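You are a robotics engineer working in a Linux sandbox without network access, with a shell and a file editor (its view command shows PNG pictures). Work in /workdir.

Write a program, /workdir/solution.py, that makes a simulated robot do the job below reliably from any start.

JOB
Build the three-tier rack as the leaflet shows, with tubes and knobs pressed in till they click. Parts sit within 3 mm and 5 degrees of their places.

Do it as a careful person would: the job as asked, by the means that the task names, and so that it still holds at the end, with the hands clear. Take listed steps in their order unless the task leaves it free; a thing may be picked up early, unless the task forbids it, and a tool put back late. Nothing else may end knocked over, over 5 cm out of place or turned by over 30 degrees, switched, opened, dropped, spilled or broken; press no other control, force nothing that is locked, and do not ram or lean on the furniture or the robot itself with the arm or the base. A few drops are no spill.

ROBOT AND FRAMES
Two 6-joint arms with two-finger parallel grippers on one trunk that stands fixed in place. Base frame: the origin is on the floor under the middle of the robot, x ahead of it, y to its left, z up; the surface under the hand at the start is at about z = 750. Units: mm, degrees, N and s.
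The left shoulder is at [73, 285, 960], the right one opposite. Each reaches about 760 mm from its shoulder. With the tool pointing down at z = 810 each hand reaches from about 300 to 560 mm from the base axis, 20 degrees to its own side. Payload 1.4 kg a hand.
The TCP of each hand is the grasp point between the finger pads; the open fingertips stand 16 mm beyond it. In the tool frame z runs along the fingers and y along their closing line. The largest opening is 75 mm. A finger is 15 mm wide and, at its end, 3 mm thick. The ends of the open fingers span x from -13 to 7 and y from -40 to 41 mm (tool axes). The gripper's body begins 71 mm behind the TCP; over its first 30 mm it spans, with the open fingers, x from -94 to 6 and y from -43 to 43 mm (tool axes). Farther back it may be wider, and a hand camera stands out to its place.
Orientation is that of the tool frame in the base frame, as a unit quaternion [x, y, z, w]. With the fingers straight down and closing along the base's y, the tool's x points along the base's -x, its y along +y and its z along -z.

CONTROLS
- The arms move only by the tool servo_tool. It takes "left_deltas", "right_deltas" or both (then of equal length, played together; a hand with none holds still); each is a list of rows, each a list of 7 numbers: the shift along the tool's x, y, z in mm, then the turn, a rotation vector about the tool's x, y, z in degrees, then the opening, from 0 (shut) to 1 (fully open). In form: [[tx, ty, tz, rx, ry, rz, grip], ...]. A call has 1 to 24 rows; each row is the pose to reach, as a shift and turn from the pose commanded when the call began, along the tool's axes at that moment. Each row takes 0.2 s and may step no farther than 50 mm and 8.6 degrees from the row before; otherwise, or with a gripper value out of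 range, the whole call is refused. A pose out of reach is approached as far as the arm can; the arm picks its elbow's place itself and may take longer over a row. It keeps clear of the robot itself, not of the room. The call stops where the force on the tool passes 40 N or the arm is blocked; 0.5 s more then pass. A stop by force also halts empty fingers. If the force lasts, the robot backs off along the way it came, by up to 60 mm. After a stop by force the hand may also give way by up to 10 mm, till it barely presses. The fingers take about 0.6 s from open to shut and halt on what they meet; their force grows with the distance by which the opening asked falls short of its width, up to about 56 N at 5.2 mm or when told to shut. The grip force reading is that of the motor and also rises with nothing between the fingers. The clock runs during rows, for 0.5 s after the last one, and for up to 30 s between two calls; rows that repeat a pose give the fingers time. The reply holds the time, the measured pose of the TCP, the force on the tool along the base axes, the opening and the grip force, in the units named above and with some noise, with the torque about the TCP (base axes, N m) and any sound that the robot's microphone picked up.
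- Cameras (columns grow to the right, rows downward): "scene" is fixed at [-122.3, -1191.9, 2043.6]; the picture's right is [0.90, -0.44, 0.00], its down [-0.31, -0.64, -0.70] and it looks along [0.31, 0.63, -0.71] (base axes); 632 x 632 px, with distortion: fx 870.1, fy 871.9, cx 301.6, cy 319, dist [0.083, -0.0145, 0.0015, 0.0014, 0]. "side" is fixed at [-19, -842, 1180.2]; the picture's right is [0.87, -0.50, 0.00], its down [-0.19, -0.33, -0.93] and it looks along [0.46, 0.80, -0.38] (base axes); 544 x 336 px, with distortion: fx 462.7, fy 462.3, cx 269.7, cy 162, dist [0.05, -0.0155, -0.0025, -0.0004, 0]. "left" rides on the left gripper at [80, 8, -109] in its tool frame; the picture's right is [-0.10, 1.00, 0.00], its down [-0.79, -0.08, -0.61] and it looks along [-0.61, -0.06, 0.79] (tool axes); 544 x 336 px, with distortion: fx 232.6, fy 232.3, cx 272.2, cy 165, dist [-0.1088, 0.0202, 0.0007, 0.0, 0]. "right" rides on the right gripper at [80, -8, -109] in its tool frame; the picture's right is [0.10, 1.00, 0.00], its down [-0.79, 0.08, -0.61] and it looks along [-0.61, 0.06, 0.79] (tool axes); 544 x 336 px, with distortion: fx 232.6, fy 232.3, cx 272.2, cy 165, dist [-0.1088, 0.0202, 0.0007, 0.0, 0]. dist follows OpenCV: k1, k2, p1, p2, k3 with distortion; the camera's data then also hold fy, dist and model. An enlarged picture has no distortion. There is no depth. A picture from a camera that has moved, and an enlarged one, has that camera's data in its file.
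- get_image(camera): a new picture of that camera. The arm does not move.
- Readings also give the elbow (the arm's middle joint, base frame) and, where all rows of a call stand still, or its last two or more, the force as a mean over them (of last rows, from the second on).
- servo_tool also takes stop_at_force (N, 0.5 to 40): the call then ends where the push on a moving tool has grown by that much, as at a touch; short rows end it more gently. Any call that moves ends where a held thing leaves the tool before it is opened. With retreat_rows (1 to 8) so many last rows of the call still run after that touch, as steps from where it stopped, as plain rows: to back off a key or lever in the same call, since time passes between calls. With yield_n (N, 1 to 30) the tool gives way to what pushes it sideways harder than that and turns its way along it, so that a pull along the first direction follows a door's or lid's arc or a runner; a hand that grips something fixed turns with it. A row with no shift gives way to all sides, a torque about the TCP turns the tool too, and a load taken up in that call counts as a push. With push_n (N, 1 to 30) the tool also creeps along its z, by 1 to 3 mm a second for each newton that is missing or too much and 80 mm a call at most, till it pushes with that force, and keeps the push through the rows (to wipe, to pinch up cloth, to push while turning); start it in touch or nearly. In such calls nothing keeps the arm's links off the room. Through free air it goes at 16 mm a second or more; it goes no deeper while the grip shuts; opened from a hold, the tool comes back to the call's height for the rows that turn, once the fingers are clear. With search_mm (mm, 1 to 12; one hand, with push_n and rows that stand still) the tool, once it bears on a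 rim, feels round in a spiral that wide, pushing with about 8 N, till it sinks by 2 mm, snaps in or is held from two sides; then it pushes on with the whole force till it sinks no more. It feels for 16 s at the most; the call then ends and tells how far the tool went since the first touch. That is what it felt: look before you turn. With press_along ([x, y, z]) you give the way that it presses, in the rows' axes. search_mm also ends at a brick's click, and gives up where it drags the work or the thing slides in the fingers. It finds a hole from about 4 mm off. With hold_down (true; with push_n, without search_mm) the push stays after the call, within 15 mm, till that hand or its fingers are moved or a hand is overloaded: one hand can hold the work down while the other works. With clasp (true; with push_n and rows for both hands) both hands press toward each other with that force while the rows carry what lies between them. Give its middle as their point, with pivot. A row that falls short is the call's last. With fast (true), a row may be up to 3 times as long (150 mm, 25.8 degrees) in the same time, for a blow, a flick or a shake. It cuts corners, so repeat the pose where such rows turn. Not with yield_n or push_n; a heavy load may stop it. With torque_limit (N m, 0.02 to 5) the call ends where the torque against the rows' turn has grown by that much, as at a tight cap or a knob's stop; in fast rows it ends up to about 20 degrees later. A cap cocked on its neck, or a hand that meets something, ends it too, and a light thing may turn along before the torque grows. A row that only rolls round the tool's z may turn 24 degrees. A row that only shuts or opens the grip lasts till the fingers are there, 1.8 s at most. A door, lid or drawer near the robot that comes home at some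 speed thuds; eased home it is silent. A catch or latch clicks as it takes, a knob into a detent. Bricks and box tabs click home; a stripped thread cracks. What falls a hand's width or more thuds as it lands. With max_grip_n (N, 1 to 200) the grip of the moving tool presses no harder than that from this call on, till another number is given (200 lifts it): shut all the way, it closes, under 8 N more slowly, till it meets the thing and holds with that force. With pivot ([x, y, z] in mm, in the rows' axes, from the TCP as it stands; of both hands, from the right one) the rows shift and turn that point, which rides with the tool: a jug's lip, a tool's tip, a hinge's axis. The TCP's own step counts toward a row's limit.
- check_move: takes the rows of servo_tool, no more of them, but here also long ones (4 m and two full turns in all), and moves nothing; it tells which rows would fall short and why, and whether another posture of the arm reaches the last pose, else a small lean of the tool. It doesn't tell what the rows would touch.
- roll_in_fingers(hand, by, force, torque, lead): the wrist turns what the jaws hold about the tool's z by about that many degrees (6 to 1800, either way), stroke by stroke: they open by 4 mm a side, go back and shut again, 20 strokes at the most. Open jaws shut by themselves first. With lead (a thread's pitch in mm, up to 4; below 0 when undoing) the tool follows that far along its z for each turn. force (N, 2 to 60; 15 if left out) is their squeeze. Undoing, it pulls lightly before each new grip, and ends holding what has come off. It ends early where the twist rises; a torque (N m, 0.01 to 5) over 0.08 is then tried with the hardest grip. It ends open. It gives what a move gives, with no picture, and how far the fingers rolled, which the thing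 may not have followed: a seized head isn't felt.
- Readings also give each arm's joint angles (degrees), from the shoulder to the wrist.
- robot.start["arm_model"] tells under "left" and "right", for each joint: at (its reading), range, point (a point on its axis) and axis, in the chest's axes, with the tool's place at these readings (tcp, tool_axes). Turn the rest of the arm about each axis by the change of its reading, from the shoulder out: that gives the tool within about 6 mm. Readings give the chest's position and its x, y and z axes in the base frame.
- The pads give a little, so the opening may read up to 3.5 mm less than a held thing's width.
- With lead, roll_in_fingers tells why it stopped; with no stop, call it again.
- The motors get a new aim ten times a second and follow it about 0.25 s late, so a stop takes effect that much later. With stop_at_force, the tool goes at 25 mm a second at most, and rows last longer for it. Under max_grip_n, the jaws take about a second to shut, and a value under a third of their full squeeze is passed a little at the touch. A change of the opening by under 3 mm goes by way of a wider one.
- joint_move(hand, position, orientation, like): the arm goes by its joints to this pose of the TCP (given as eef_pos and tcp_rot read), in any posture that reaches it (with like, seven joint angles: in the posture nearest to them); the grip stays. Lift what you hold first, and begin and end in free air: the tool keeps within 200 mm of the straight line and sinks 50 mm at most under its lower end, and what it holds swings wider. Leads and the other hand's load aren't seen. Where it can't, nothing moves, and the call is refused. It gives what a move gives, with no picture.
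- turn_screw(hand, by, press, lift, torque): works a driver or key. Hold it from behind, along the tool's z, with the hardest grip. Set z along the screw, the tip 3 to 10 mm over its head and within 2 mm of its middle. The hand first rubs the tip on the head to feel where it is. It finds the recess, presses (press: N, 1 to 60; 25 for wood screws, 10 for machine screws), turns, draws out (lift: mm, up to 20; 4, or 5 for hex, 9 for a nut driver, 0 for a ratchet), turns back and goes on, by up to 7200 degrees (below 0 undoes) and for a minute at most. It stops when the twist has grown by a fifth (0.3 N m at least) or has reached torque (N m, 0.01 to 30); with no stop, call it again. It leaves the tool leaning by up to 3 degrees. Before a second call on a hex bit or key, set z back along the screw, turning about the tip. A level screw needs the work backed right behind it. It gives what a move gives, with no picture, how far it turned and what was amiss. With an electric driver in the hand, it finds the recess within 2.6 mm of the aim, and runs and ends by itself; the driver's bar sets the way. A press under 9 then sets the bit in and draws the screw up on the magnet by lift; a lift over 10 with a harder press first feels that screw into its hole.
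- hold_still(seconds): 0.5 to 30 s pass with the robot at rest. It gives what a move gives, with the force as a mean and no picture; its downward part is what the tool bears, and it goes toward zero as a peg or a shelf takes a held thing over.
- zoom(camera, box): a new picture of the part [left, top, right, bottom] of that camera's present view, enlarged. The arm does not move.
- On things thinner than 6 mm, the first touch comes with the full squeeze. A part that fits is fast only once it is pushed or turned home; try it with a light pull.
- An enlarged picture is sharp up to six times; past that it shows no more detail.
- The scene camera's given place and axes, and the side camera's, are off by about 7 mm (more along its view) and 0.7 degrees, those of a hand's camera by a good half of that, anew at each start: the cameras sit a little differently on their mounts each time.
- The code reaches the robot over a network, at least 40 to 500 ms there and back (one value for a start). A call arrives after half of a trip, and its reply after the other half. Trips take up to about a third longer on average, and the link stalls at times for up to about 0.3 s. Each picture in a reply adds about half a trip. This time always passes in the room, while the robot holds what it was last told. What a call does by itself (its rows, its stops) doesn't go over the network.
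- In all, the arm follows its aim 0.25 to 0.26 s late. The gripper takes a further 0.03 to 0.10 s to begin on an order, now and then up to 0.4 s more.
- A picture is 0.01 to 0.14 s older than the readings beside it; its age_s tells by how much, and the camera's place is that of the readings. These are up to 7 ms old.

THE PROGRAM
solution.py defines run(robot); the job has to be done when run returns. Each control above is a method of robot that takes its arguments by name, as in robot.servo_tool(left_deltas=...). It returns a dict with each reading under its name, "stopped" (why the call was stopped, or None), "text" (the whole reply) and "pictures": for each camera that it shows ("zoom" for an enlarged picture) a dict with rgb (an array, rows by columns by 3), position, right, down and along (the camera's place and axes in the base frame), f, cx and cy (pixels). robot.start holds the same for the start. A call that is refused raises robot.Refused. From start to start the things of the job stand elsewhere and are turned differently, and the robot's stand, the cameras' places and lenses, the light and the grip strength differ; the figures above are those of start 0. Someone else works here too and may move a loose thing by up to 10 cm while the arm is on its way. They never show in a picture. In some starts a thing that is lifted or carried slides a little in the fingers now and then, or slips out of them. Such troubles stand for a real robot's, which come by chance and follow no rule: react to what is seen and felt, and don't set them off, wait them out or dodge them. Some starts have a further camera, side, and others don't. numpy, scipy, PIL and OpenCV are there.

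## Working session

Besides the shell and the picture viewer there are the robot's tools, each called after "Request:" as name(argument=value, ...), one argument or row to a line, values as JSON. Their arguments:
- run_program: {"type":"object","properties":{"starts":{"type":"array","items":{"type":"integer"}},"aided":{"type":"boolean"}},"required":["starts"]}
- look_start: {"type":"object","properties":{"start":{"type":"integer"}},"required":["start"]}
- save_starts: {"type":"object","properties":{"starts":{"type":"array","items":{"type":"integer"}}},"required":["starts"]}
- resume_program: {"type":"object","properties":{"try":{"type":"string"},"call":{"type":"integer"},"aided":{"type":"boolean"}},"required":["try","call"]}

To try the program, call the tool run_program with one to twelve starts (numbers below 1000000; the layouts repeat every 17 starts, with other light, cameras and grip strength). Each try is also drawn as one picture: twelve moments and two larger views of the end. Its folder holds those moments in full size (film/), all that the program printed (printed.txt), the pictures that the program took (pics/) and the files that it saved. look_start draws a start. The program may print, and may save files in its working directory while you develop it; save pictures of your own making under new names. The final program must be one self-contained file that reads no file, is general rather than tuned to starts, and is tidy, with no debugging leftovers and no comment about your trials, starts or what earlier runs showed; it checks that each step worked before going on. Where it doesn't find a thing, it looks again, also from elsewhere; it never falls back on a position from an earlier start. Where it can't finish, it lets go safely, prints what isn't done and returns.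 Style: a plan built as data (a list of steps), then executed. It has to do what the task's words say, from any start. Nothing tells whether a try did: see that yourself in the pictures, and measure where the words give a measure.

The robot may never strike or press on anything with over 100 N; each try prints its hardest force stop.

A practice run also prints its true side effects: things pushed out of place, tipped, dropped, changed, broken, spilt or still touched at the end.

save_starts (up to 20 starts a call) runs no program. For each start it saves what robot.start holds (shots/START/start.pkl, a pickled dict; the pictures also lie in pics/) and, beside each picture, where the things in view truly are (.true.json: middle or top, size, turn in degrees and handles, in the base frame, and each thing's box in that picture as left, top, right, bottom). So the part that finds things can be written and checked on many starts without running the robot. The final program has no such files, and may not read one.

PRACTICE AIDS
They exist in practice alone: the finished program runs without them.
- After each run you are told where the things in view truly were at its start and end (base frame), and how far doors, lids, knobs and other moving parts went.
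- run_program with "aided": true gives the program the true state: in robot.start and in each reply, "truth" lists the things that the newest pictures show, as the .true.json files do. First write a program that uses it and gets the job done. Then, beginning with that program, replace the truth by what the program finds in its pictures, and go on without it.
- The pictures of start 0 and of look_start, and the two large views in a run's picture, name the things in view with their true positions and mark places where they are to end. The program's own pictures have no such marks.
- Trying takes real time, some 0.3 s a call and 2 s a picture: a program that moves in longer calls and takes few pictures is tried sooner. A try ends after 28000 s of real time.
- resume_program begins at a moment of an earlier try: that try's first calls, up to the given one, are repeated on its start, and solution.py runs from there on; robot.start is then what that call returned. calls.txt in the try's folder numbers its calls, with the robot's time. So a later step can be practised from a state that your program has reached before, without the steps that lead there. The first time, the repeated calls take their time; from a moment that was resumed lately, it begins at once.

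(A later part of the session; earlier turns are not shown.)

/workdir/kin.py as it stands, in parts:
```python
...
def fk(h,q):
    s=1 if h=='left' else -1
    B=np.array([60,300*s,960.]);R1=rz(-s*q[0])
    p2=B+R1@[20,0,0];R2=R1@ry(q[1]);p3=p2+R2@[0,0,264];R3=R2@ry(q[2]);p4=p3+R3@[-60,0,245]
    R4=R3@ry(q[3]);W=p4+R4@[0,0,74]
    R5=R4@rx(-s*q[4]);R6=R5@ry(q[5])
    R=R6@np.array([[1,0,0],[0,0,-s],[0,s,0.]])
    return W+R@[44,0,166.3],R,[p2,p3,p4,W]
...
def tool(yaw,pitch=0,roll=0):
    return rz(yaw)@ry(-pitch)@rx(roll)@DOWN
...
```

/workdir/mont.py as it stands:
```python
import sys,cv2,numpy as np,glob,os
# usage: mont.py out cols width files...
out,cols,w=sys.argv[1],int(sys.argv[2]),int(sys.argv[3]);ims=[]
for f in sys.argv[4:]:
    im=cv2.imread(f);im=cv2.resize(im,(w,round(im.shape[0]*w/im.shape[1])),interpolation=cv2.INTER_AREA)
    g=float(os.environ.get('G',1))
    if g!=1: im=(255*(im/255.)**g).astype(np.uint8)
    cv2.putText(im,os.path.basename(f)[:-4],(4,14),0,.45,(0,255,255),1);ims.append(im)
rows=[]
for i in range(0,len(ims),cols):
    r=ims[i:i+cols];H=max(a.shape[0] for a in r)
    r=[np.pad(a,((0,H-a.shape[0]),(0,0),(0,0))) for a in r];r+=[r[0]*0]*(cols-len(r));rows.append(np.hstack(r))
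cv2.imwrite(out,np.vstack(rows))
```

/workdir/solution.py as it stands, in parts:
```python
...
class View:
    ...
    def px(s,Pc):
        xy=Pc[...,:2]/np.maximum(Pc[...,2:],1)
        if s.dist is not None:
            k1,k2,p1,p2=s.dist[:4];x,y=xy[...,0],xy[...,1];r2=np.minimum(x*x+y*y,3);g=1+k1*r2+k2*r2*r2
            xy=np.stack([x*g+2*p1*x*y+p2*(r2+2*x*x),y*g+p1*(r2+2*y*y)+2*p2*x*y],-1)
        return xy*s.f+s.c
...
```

View /workdir/v/a.png

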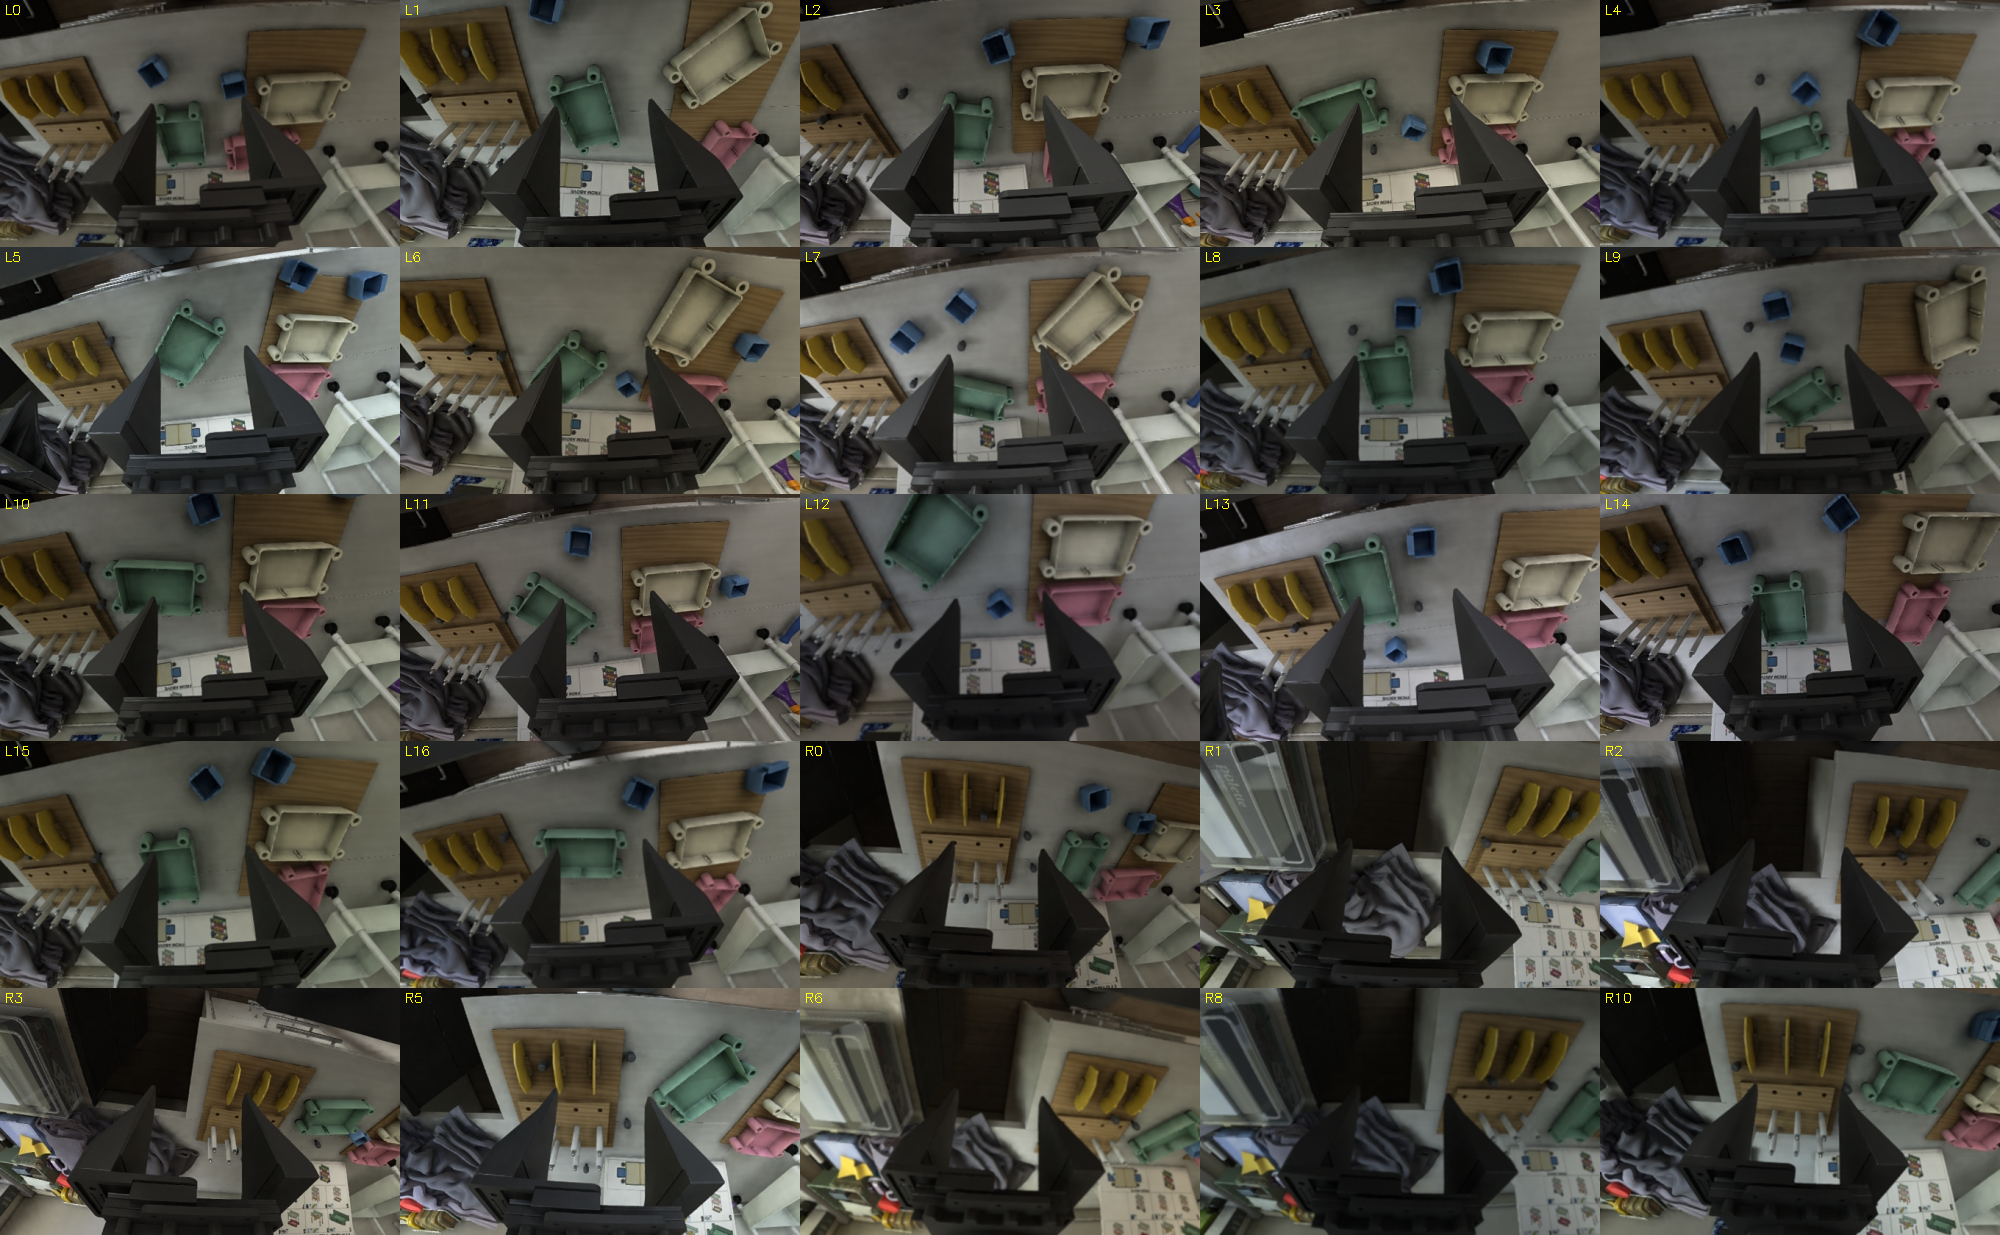

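```bash
mkdir -p /workdir/src && cd /workdir/src && cat > a_head.py <<'EOF'
"""Build the three-tier rack of the leaflet with two soft arms.

The hand cameras find the parts by fitting their known outlines to the pictures.
One hand carries a part while both cameras watch it being lined up with its seat.
Lengths are in mm, angles in degrees, forces in N; a pose is a 4 x 4 matrix.
"""
import itertools
import math
from collections import namedtuple

import cv2
import numpy as np
from scipy.optimize import least_squares
from scipy.spatial import ConvexHull
from scipy.spatial.transform import Rotation

TABLE = 750.0
RAD = math.pi / 180
UP = np.array([0.0, 0.0, 1.0])


class Trouble(Exception):
    """Something did not work out; the step that met it looks again and starts over."""


EOF
cat > b_frames.py <<'EOF'
# ---------------------------------------------------------------- poses

def move(x=0.0, y=0.0, z=0.0):
    return np.array([[1, 0, 0, x], [0, 1, 0, y], [0, 0, 1, z], [0, 0, 0, 1.0]])


def rx(angle):
    c, s = math.cos(angle * RAD), math.sin(angle * RAD)
    return np.array([[1, 0, 0, 0], [0, c, -s, 0], [0, s, c, 0], [0, 0, 0, 1]])


def ry(angle):
    c, s = math.cos(angle * RAD), math.sin(angle * RAD)
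    return np.array([[c, 0, s, 0], [0, 1, 0, 0], [-s, 0, c, 0], [0, 0, 0, 1]])


def rz(angle):
    c, s = math.cos(angle * RAD), math.sin(angle * RAD)
    return np.array([[c, -s, 0, 0], [s, c, 0, 0], [0, 0, 1, 0], [0, 0, 0, 1]])


def make_pose(axes, origin):
    pose = np.eye(4)
    pose[:3, :3], pose[:3, 3] = axes, origin
    return pose


def inv(pose):
    return make_pose(pose[:3, :3].T, -pose[:3, :3].T @ pose[:3, 3])


def apply(pose, points):
    return np.asarray(points, float) @ pose[:3, :3].T + pose[:3, 3]


def nudge(pose, change):
    """Shift a pose by change[:3] and turn it about its own origin by the rotation vector change[3:]."""
    turn = cv2.Rodrigues(np.asarray(change[3:], float) * RAD)[0]
    return make_pose(turn @ pose[:3, :3], pose[:3, 3] + change[:3])


def offset(pose, base):
    """The change that nudges base into pose."""
    turn = Rotation.from_matrix(pose[:3, :3] @ base[:3, :3].T).as_rotvec(degrees=True)
    return np.r_[pose[:3, 3] - base[:3, 3], turn]


def norm(vector):
    return np.linalg.norm(vector, axis=-1)


def bearing(vector):
    return math.atan2(vector[1], vector[0]) / RAD


def angle_between(a, b):
    return math.acos(np.clip(a @ b / (norm(a) * norm(b)), -1, 1)) / RAD


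def spread(*sigmas):
    return np.diag(np.square(np.array(sigmas, float)))


def pointing(heading, lean):
    """Tool axes with the fingers down, leaning towards the heading and closing across it."""
    return rz(heading) @ ry(180 - lean)


# ---------------------------------------------------------------- kinematics

JOINT_LOW = np.array([-148, -88, 30, -88, 2, -118.0])
JOINT_HIGH = np.array([148, 118, 160, 88, 178, 118.0])
UPPER_ARM, FOREARM, FOREARM_BEND = 264.0, math.hypot(60, 245), math.atan2(60, 245)
WRIST_TO_TOOL = move(44, 0, 166.3)


def arm_base(side):
    """side is +1 for the left arm and -1 for the right one."""
    return np.array([60.0, 300.0 * side, 960.0])


def chain(side, q):
    """The frames of the six joints, and last that of the tool."""
    links = (move(*arm_base(side)) @ rz(-side * q[0]), move(x=20) @ ry(q[1]), move(z=UPPER_ARM) @ ry(q[2]),
             move(-60, 0, 245) @ ry(q[3]), move(z=74) @ rx(-side * q[4]), ry(q[5]), rx(90 * side) @ WRIST_TO_TOOL)
    return list(itertools.accumulate(links, np.matmul))


def forward(side, q):
    return chain(side, q)[-1]


def jacobian(side, q):
    """How the tool shifts (mm) and turns (degrees) for each degree of each joint."""
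    f = chain(side, q)
    axes = np.array([-side * f[0][:3, 2], f[1][:3, 1], f[2][:3, 1], f[3][:3, 1], -side * f[4][:3, 0], f[5][:3, 1]])
    levers = f[6][:3, 3] - np.array([joint[:3, 3] for joint in f[:6]])
    return np.vstack([np.cross(axes, levers).T * RAD, axes.T])


def inverse(side, pose):
    """The joint angles for a tool pose, or None where it is too far away."""
    x, y, z = pose[:3, 3] - pose[:3, :3] @ WRIST_TO_TOOL[:3, 3] - arm_base(side)
    heading = math.atan2(y, x)
    local = rz(-heading / RAD) @ pose
    lean = math.atan2(local[0, 2], local[2, 2]) % math.tau
    out, up = math.hypot(x, y) - 20 - 74 * math.sin(lean), z - 74 * math.cos(lean)
    cosine = (out ** 2 + up ** 2 - UPPER_ARM ** 2 - FOREARM ** 2) / (2 * UPPER_ARM * FOREARM)
    if abs(cosine) > 1:
        return None
    bend = math.acos(cosine)
    shoulder = math.atan2(out, up) - math.atan2(FOREARM * math.sin(bend), UPPER_ARM + FOREARM * cosine)
    elbow = bend + FOREARM_BEND
    swing = math.acos(min(1.0, max(-1.0, -side * local[1, 2])))
    roll = math.atan2(local[1, 0] * -1, local[1, 1] * 1)
    return np.array([-side * heading, shoulder, elbow, lean - shoulder - elbow, swing, -side * roll]) / RAD


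def joint_room(q):
    """Degrees left to the nearest end of a joint's range."""
    return -90.0 if q is None else min((q - JOINT_LOW).min(), (JOINT_HIGH - q).min())


EOF
cd .. && cat > t1.py <<'EOF'
exec(open('src/a_head.py').read()+open('src/b_frames.py').read())
import kin,an2,timeit
np.set_printoptions(precision=3,suppress=True,linewidth=160)
for h,s in(('left',1),('right',-1)):
    q=np.array([20,30,80,40,70,25.]);T=forward(s,q);p,R,_=kin.fk(h,q)
    print(np.abs(T[:3,3]-p).max(),np.abs(T[:3,:3]-R).max(),inverse(s,T))
    print(np.abs(jacobian(s,q)-np.array([offset(forward(s,q+np.eye(6)[i]*.001),T)/.001 for i in range(6)]).T).max())
print(np.abs(pointing(30,20)[:3,:3]-kin.tool(30,20)).max(),timeit.timeit(lambda:inverse(s,T),number=1000),timeit.timeit(lambda:forward(s,q),number=1000))
import pickle
d=pickle.load(open('runs/007_start4/data.pkl','rb'))
for k in('right0','right0a','right0b'):print({a:b for a,b in d['pics'][k].items() if a not in('rgb','r')},d['pics'][k]['rgb'].shape)
print([k for k in pickle.load(open('shots/0/start.pkl','rb'))]);import os;print(os.listdir('runs/005_start13'))
EOF
python3 t1.py
```

```text
1.4210854715202004e-14 5.551115123125783e-17 [ 20.  30.  80.  40.  70. -25.]
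6.586058777935389e-05
1.4210854715202004e-14 5.551115123125783e-17 [ 20.  30.  80.  40.  70. -25.]
6.586058777935389e-05
1.6653345369377348e-16 0.015103553999779251 0.05445570499978203
{'position': array([ 354.1, -115.9,  995.9]), 'right': array([-0.574,  0.806, -0.146]), 'down': array([ 0.194,  0.306,  0.932]), 'along': array([ 0.796,  0.506, -0.331]), 'f': 232.6, 'cx': 272.2, 'cy': 165.0, 'fy': 232.3, 'dist': array([-0.109,  0.02 ,  0.001,  0.   ,  0.   ]), 'model': 'radial', 'age_s': 0.026} (336, 544, 3)
{'position': array([ 357.4, -113.6, 1001.2]), 'right': array([-0.578,  0.802, -0.15 ]), 'down': array([ 0.177,  0.303,  0.936]), 'along': array([ 0.796,  0.515, -0.318]), 'f': 232.6, 'cx': 272.2, 'cy': 165.0, 'fy': 232.3, 'dist': array([-0.109,  0.02 ,  0.001,  0.   ,  0.   ]), 'model': 'radial', 'age_s': 0.021} (336, 544, 3)
{'position': array([ 359.4, -111.5,  991.1]), 'right': array([-0.581,  0.8  , -0.15 ]), 'down': array([ 0.191,  0.314,  0.93 ]), 'along': array([ 0.791,  0.512, -0.335]), 'f': 232.6, 'cx': 272.2, 'cy': 165.0, 'fy': 232.3, 'dist': array([-0.109,  0.02 ,  0.001,  0.   ,  0.   ]), 'model': 'radial', 'age_s': 0.025} (336, 544, 3)
['stopped', 'text', 'time_s', 'left_eef_pos', 'left_tcp_rot', 'left_force', 'left_wrist_torque', 'left_opening', 'left_grasp_force', 'left_joint angles', 'left_elbow', 'right_eef_pos', 'right_tcp_rot', 'right_force', 'right_wrist_torque', 'right_opening', 'right_grasp_force', 'right_joint angles', 'right_elbow', 'chest position', 'chest axes', 'pictures', 'arm_model']
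['h3.png', 'film', 'gz1.png', 'g3.png', 'calls.txt', 'solution.py', 'g0.png', 'h1.png', 'h0.png', 'data.pkl', 'gz3.png', 'h2.png', 'hz1.png', 'printed.txt', 'gz2.png', 'hz3.png', 'pics', 'g2.png', 'g1.png', 'gz0.png', 'hz2.png', 'hz0.png', 'film.png']
```

```bash
cd /workdir && python3 - <<'EOF'
s=open('src/b_frames.py').read()
s=s.replace("roll = math.atan2(local[1, 0] * -1, local[1, 1] * 1)","roll = math.atan2(side * local[1, 0], local[1, 1])").replace("swing, -side * roll])","swing, roll])")
open('src/b_frames.py','w').write(s)
EOF
cat > src/c_shapes.py <<'EOF'
# ---------------------------------------------------------------- shapes of the parts and of the gripper

class Solid:
    """A convex body, kept as corners and as a fixed number of bounding planes."""
    PLANES = 16

    def __init__(self, corners):
        self.corners = np.array(corners, float)
        planes = np.unique(ConvexHull(self.corners).equations.round(4), axis=0)
        self.planes = planes[np.arange(self.PLANES) % len(planes)]
        self.middle = self.corners.mean(0)
        self.radius = norm(self.corners - self.middle).max()


def box(xs, ys, zs):
    return list(itertools.product(xs, ys, zs))


def arc(radius, z, centre=(0, 0), count=12, start=0, sweep=360):
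    a = np.linspace(start, start + sweep, count + 1) * RAD
    return np.c_[centre[0] + radius * np.cos(a), centre[1] + radius * np.sin(a), np.full(count + 1, float(z))]


def rounded_rectangle(half_x, half_y, radius, z):
    corners = [arc(radius, z, (sx * (half_x - radius), sy * (half_y - radius)), 4, 90 * i, 90)
               for i, (sx, sy) in enumerate(((1, 1), (-1, 1), (-1, -1), (1, -1)))]
    return np.vstack(corners + [corners[0][:1]])


class Shape:
    """Sharp edges, round sides whose outline depends on the viewpoint, and solids that hide and collide."""

    def __init__(self, spacing):
        self.spacing = spacing
        self.points, self.tangents = np.zeros((0, 3)), np.zeros((0, 3))
        self.sides, self.solids = [], []

    def line(self, corners, spacing=None):
        corners = np.array(corners, float)
        legs = np.diff(corners, axis=0)
        ends = np.r_[0, np.cumsum(norm(legs))]
        count = max(1, round(ends[-1] / (spacing or self.spacing)))
        along = (np.arange(count) + 0.5) * ends[-1] / count
        leg = np.searchsorted(ends, along) - 1
        tangents = legs[leg] / norm(legs[leg])[:, None]
        self.points = np.vstack([self.points, corners[leg] + tangents * (along - ends[leg])[:, None]])
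        self.tangents = np.vstack([self.tangents, tangents])

    def circle(self, radius, z, centre=(0, 0), count=20):
        ring = arc(radius, z, centre, count)[:-1]
        self.points = np.vstack([self.points, ring])
        self.tangents = np.vstack([self.tangents, np.cross(UP, ring - [*centre, z]) / radius])

    def round_side(self, centre, low, high, count, quadrant=None):
        """low and high are (radius, z); with a quadrant it is only the rounded corner of a box."""
        self.sides.append((np.array(centre, float), low, high, count, quadrant))
        if quadrant is None:
            self.solid(np.vstack([arc(*low, centre)[:-1], arc(*high, centre)[:-1]]))

    def solid(self, corners):
        self.solids.append(Solid(corners))

    def walls(self, half_x, half_y, thickness, bottom, top):
        for s in (1, -1):
            self.solid(box((s * (half_x - thickness), s * half_x), (3.5 - half_y, half_y - 3.5), (bottom, top)))
            self.solid(box((3.5 - half_x, half_x - 3.5), (s * (half_y - thickness), s * half_y), (bottom, top)))
        self.solid(box((2 - half_x, half_x - 2), (2 - half_y, half_y - 2), (bottom, bottom + 3)))

    def edges(self, eye):
        """Points on all edges as they run for this eye, hidden or not, and their tangents."""
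        points, tangents = [self.points], [self.tangents]
        for centre, (r0, z0), (r1, z1), count, quadrant in self.sides:
            towards = eye[:2] - centre
            cosine = (r0 + (r1 - r0) * (eye[2] - z0) / (z1 - z0)) / norm(towards)
            for sign in (1, -1) if abs(cosine) < 1 else ():
                a = math.atan2(towards[1], towards[0]) + sign * math.acos(cosine)
                out = np.array([math.cos(a), math.sin(a)])
                if quadrant is None or (out * quadrant).min() > 0:
                    start, run = np.r_[centre + r0 * out, z0], np.r_[(r1 - r0) * out, z1 - z0]
                    points.append(start + np.outer((np.arange(count) + 0.5) / count, run))
                    tangents.append(np.tile(run / norm(run), (count, 1)))
        return np.vstack(points), np.vstack(tangents)

    def finish(self):
        """Derive the corners, some points inside (for colour) and a cloud of points all over (for collisions)."""
        self.corners = np.vstack([solid.corners for solid in self.solids])
        self.middle = (self.corners.min(0) + self.corners.max(0)) / 2
        self.radius = norm(self.corners - self.middle).max()
        cloud, chance = [self.corners], np.random.default_rng(0)
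        for solid in self.solids:
            count = round(ConvexHull(solid.corners).area / 120) + 1
            cloud.append(chance.dirichlet(np.full(len(solid.corners), 0.15), count) @ solid.corners)
        inside = self.middle + 0.85 * (np.vstack(cloud[1:]) - self.middle)
        self.inside = inside[np.linspace(0, len(inside) - 1, 30).astype(int)]
        cloud = np.vstack(cloud + [self.points])
        self.cloud = cloud[np.unique(np.round(cloud / 5), axis=0, return_index=True)[1]]
        return self


POSTS = [(85.5 * sx, 39.0 * sy) for sx in (1, -1) for sy in (1, -1)]
TRAY_HEIGHT, FOOT_HEIGHT, TUBE_LENGTH, PIN_LENGTH, STUB_LENGTH = 38.0, 8.0, 75.0, 12.0, 14.0


def tray_shape(feet):
    """The origin is level with the tops of the posts; x is the long way."""
    shape = Shape(4)
    shape.line(rounded_rectangle(74.8, 54.8, 6.3, -0.45))
    shape.line(rounded_rectangle(72.2, 52.2, 3.7, -0.45))
    shape.line(rounded_rectangle(74.8, 54.8, 6.3, -36.7))
    shape.walls(74.8, 54.8, 2.6, -TRAY_HEIGHT, -0.45)
    for post in POSTS:
        shape.round_side(post, (11.5, -TRAY_HEIGHT), (11.5, 0), 8)
        shape.circle(11.5, 0, post, 24)
        shape.circle(11.5, -TRAY_HEIGHT, post, 16)
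        shape.circle(6.5, 0, post, 16)
        if feet:
            shape.round_side(post, (10, -TRAY_HEIGHT - FOOT_HEIGHT), (10, -TRAY_HEIGHT), 1)
        sx, sy = np.sign(post)
        for x in (2.7 * sx, 5.3 * sx):
            shape.line([(x, 47.2 * sy, -32), (x, 47.2 * sy, -5.4)])
        shape.solid(box((2.7 * sx, 5.3 * sx), (47.2 * sy, 52.2 * sy), (-TRAY_HEIGHT, -3.4)))
    return shape.finish()


def stub(shape):
    shape.round_side((0, 0), (4.9, 1 - STUB_LENGTH), (4.9, 0), 6)
    shape.circle(4.9, 1 - STUB_LENGTH, count=16)


def tube_shape():
    """The origin is where the white body meets the stub below it."""
    shape = Shape(3)
    stub(shape)
    shape.round_side((0, 0), (7, 0), (7, TUBE_LENGTH), 24)
    shape.circle(7, 0, count=24)
    shape.circle(7, TUBE_LENGTH, count=24)
    shape.round_side((0, 0), (4, TUBE_LENGTH), (4, TUBE_LENGTH + 9.8), 4)
    shape.round_side((0, 0), (4, TUBE_LENGTH + 9.8), (2.4, TUBE_LENGTH + PIN_LENGTH), 1)
    shape.circle(2.4, TUBE_LENGTH + PIN_LENGTH, count=8)
    return shape.finish()


def knob_shape():
    """The origin is where the head meets the stub below it."""
    shape = Shape(2)
    stub(shape)
    shape.round_side((0, 0), (9, 0), (9, 13.7), 8)
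    shape.round_side((0, 0), (9, 13.7), (6.1, 18), 3)
    shape.circle(9, 0, count=24)
    shape.circle(6.1, 18, count=16)
    return shape.finish()


def divider_shape():
    """The origin is the middle of the flat lower edge; y is the long way."""
    shape = Shape(3)
    half = [(48.1, 0), (51, 4.2), (51, 32), (22, 46)]
    contour = half + [(-y, z) for y, z in half[::-1]]
    for x in (1.9, -1.9):
        shape.line([(x, y, z) for y, z in contour + contour[:1]])
    for y, z in contour:
        shape.line([(1.9, y, z), (-1.9, y, z)], 2)
    shape.solid([(x, y, z) for x in (1.9, -1.9) for y, z in contour])
    return shape.finish()


def cup_shape():
    """The origin is the middle of the bottom; the hook is on the side of +x."""
    shape = Shape(2.5)
    shape.line(rounded_rectangle(20, 23, 4.6, 44.7))
    shape.line(rounded_rectangle(17.5, 20.5, 2.1, 44.7))
    shape.line(rounded_rectangle(20, 23, 4.6, 1.2))
    shape.walls(20, 23, 2.5, 0, 44.7)
    for sx, sy in itertools.product((1, -1), repeat=2):
        shape.round_side((15.4 * sx, 18.4 * sy), (4.6, 2), (4.6, 43.7), 14, (sx, sy))
    for y in (16, -16):
        shape.line([(17.4, y, 47.9), (28, y, 47.9), (28, y, 33.2), (25.3, y, 33.2), (25.3, y, 45.3), (20, y, 45.3)], 2)
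    for x, z in ((17.4, 47.9), (28, 47.9), (28, 33.2)):
        shape.line([(x, -16, z), (x, 16, z)])
    shape.solid(box((17.4, 28), (-16, 16), (45.3, 47.9)))
    shape.solid(box((25.3, 28), (-16, 16), (33.2, 47.9)))
    return shape.finish()


FINGER_SECTIONS = [(16, -4, 4, 3), (8, -11, 7, 4.5), (-6, -22, 7, 8), (-57, -76, 7, 24)]   # z, x from, x to, thickness
FINGER = [Solid([(x, y, z) for z, x0, x1, thick in pair for x in (x0, x1) for y in (0, thick)])
          for pair in (FINGER_SECTIONS[:3], FINGER_SECTIONS[2:])]
HAND_BODY = [Solid(box((-94, 7), (-45, 45), (-101, -57))), Solid(box((-85, -5), (-38, 38), (-205, -101))),
             Solid(box((-5, 95), (-20, 20), (-150, -125)))]
CAMERA_BODY = Solid(apply(move(92, 0, -124) @ ry(-38), box((-15, 15), (-23, 23), (-15, 15))))


def finger_poses(opening):
    return [move(y=opening / 2), move(y=-opening / 2) @ np.diag([1.0, -1, 1, 1])]


def gripper_solids(opening):
    """The gripper as (solid, pose in the tool frame), fingers first."""
    fingers = [(solid, pose) for pose in finger_poses(opening) for solid in FINGER]
    return fingers + [(solid, np.eye(4)) for solid in HAND_BODY + [CAMERA_BODY]]


EOF
cat > t1.py <<'EOF'
exec(''.join(open(f'src/{n}.py').read() for n in('a_head','b_frames','c_shapes')))
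import pickle,geo
np.set_printoptions(precision=3,suppress=True,linewidth=160)
q=np.array([20,30,80,40,70,25.]);print([inverse(s,forward(s,q)) for s in(1,-1)])
for f in(tray_shape(1),tube_shape(),knob_shape(),divider_shape(),cup_shape()):print(len(f.points),len(f.cloud),len(f.solids))
d=pickle.load(open('runs/008_start13/data.pkl','rb'))
print({a:b for a,b in d['pics']['hover13'].items() if a not in('rgb','r')},{a:b for a,b in d['pics']['touch30'].items() if a not in('rgb','r')})
def hull(im,v,T,op,k,n=9):
    for s,P in gripper_solids(op)[:n]:
        X=apply(inv(v.T)@T@P,s.corners);h=ConvexHull(s.corners)
        for i in range(len(X)):
            for j in range(i):
                if sum(abs(s.planes[:,:3]@s.corners[i]+s.planes[:,3])+abs(s.planes[:,:3]@s.corners[j]+s.planes[:,3])<.05)>=2 and len(np.unique(s.planes[abs(s.planes[:,:3]@s.corners[i]+s.planes[:,3])+abs(s.planes[:,:3]@s.corners[j]+s.planes[:,3])<.05],axis=0))>=2:
                    L=np.linspace(X[i],X[j],12);L=L[L[:,2]>25]
                    if len(L)>1:cv2.polylines(im,[(v.px(L)*k).astype(np.int32)],False,(0,0,255),1,cv2.LINE_AA)
for s in(2,5):
  st=pickle.load(open(f'shots/{s}/start.pkl','rb'))
  for h in('left','right'):
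    v=geo.View(st['pictures'][h]);T=make_pose(Rotation.from_quat(st[h+'_tcp_rot']).as_matrix(),st[h+'_eef_pos'])
    im=cv2.resize((255*(v.rgb[:,:,::-1]/255)**.55).astype(np.uint8),None,fx=1.5,fy=1.5);hull(im,v,T,75,1.5,5);cv2.imwrite(f'v/t/g{s}{h}.png',im)
d=pickle.load(open('runs/005_start13/data.pkl','rb'));print([(e['tag'],e['h']) for e in d['log']],list(d['pics']))
for i in range(4):
    e=[e for e in d['log'] if e['h']=='right'][-4:][i]['r'];T=make_pose(Rotation.from_quat(e['right_tcp_rot']).as_matrix(),e['right_eef_pos'])
    v=geo.View(d['pics'][f'g{i}']);im=(255*(v.rgb[:,:,::-1]/255)**.55).astype(np.uint8).copy();hull(im,v,T,e['right_opening'],1);cv2.imwrite(f'v/t/s{i}.png',im)
EOF
python3 t1.py; python3 mont.py v/a.png 2 816 v/t/g2left.png v/t/g2right.png v/t/g5left.png v/t/g5right.png;  python3 mont.py v/b.png 4 480 v/t/s?.png; sed -n '/^def run/,$p' runs/005_start13/solution.py
```

```text
[array([ 20.,  30.,  80.,  40.,  70., -25.]), array([ 20.,  30.,  80.,  40.,  70., -25.])]
657 1065 17
72 54 4
56 60 3
196 117 1
276 235 7
{'position': array([ 340.4, -132.2,  944.7]), 'right': array([-0.588,  0.806, -0.069]), 'down': array([0.335, 0.321, 0.886]), 'along': array([ 0.736,  0.498, -0.458]), 'f': 349.0, 'cx': 272.3, 'cy': 277.2, 'age_s': 0.032} {'position': array([ 267.5, -123.7,  836. ]), 'right': array([-0.725,  0.687, -0.05 ]), 'down': array([0.225, 0.305, 0.925]), 'along': array([ 0.651,  0.659, -0.376]), 'f': 232.6, 'cx': 272.2, 'cy': 165.0, 'fy': 232.3, 'dist': array([-0.109,  0.02 ,  0.001,  0.   ,  0.   ]), 'model': 'radial', 'age_s': 0.028}
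[('jm', 'left'), ('mv', 'right'), ('mv', 'right'), ('mv', 'right'), ('mv', 'right'), ('jm', 'right'), ('mv', 'right'), ('mv', 'right'), ('hold', 'right'), ('mv', 'right'), ('mv', 'right'), ('hold', 'right'), ('mv', 'right'), ('mv', 'right'), ('mv', 'right'), ('mv', 'right'), ('jm', 'right'), ('mv', 'right'), ('mv', 'right'), ('hold', 'right'), ('mv', 'right'), ('mv', 'right'), ('hold', 'right'), ('mv', 'right'), ('mv', 'right'), ('mv', 'right'), ('mv', 'right'), ('jm', 'right'), ('mv', 'right'), ('mv', 'right'), ('hold', 'right'), ('mv', 'right'), ('mv', 'right'), ('hold', 'right'), ('mv', 'right'), ('mv', 'right'), ('mv', 'right'), ('mv', 'right'), ('jm', 'right'), ('mv', 'right'), ('mv', 'right'), ('hold', 'right'), ('mv', 'right'), ('mv', 'right'), ('hold', 'right'), ('mv', 'right'), ('mv', 'right'), ('mv', 'right'), ('mv', 'right'), ('jm', 'right'), ('mv', 'right'), ('mv', 'right'), ('hold', 'right'), ('mv', 'right'), ('mv', 'right'), ('hold', 'right'), ('mv', 'right'), ('mv', 'right'), ('mv', 'right'), ('mv', 'right'), ('jm', 'right'), ('mv', 'right'), ('mv', 'right'), ('hold', 'right'), ('mv', 'right'), ('mv', 'right'), ('hold', 'right'), ('mv', 'right'), ('mv', 'right'), ('mv', 'right'), ('mv', 'right'), ('jm', 'right'), ('jm', 'left'), ('mv', 'left'), ('mv', 'left'), ('hold', 'left'), ('mv', 'left'), ('mv', 'left'), ('hold', 'left'), ('mv', 'left'), ('mv', 'left'), ('mv', 'left'), ('mv', 'left'), ('jm', 'left'), ('mv', 'left'), ('mv', 'left'), ('hold', 'left'), ('mv', 'left'), ('mv', 'left'), ('hold', 'left'), ('mv', 'left'), ('mv', 'left'), ('mv', 'left'), ('mv', 'left'), ('jm', 'left'), ('mv', 'left'), ('mv', 'left'), ('hold', 'left'), ('mv', 'left'), ('mv', 'left'), ('hold', 'left'), ('mv', 'left'), ('mv', 'left'), ('mv', 'left'), ('mv', 'left'), ('jm', 'left'),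 ('mv', 'left'), ('mv', 'left'), ('hold', 'left'), ('mv', 'left'), ('mv', 'left'), ('hold', 'left'), ('mv', 'left'), ('mv', 'left'), ('mv', 'left'), ('mv', 'left'), ('jm', 'left'), ('mv', 'left'), ('mv', 'left'), ('hold', 'left'), ('mv', 'left'), ('mv', 'left'), ('hold', 'left'), ('mv', 'left'), ('mv', 'left'), ('mv', 'left'), ('mv', 'left'), ('jm', 'left'), ('mv', 'left'), ('mv', 'left'), ('hold', 'left'), ('mv', 'left'), ('mv', 'left'), ('hold', 'left'), ('mv', 'left'), ('mv', 'left'), ('mv', 'left'), ('mv', 'left')] ['g0', 'gz0', 'h0', 'hz0', 'g1', 'gz1', 'h1', 'hz1', 'g2', 'gz2', 'h2', 'hz2', 'g3', 'gz3', 'h3', 'hz3']
def run(robot):
    x=X(robot);np.set_printoptions(precision=2,suppress=True,linewidth=160)
    print(robot.start.get('truth',[])[:2], list(robot.start))
    x.jm('left',[200,480,1000],tool(40,10))
    # gripper portraits
    for i,(yaw,pitch,g) in enumerate([(0,0,1),(0,0,0),(75,0,1),(75,0,.2)]):
        x.mv('right',[400,-60,930],tool(yaw,pitch),g,hold=3)
        x.zat('scene',f'g{i}',[380,-60,990],140)
        x.zat('scene',f'gz{i}',[410,-60,950],60)
        x.pic('right',f'h{i}')
        x.pic('right',f'hz{i}',[172,100,372,224])
    rng=np.random.default_rng(0)
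    for h,sg in(('right',-1),('left',1)):
      if h=='left':x.jm('right',[200,-480,1000],tool(-40,10))
      for k in range(6):
        while True:
            p=np.array([rng.uniform(250,480),sg*rng.uniform(0,400),rng.uniform(930,1060)]);R=tool(rng.uniform(-50,50)-sg*20,rng.uniform(0,35))
            if margin(h,p,R)>8:break
        x.jm(h,p,R)
        for j in range(8):
            amp=[20,20,6,6,2,2,2,1][j]
            p=p+rng.normal(size=3)*amp*.6;R=Rot.from_rotvec(rng.normal(size=3)*amp/8,degrees=True).as_matrix()@R
            p[2]=max(p[2],910)
            x.mv(h,p,R)
            if j in(1,3):x.mv(h,tag='hold',hold=4)
    x.save()
```

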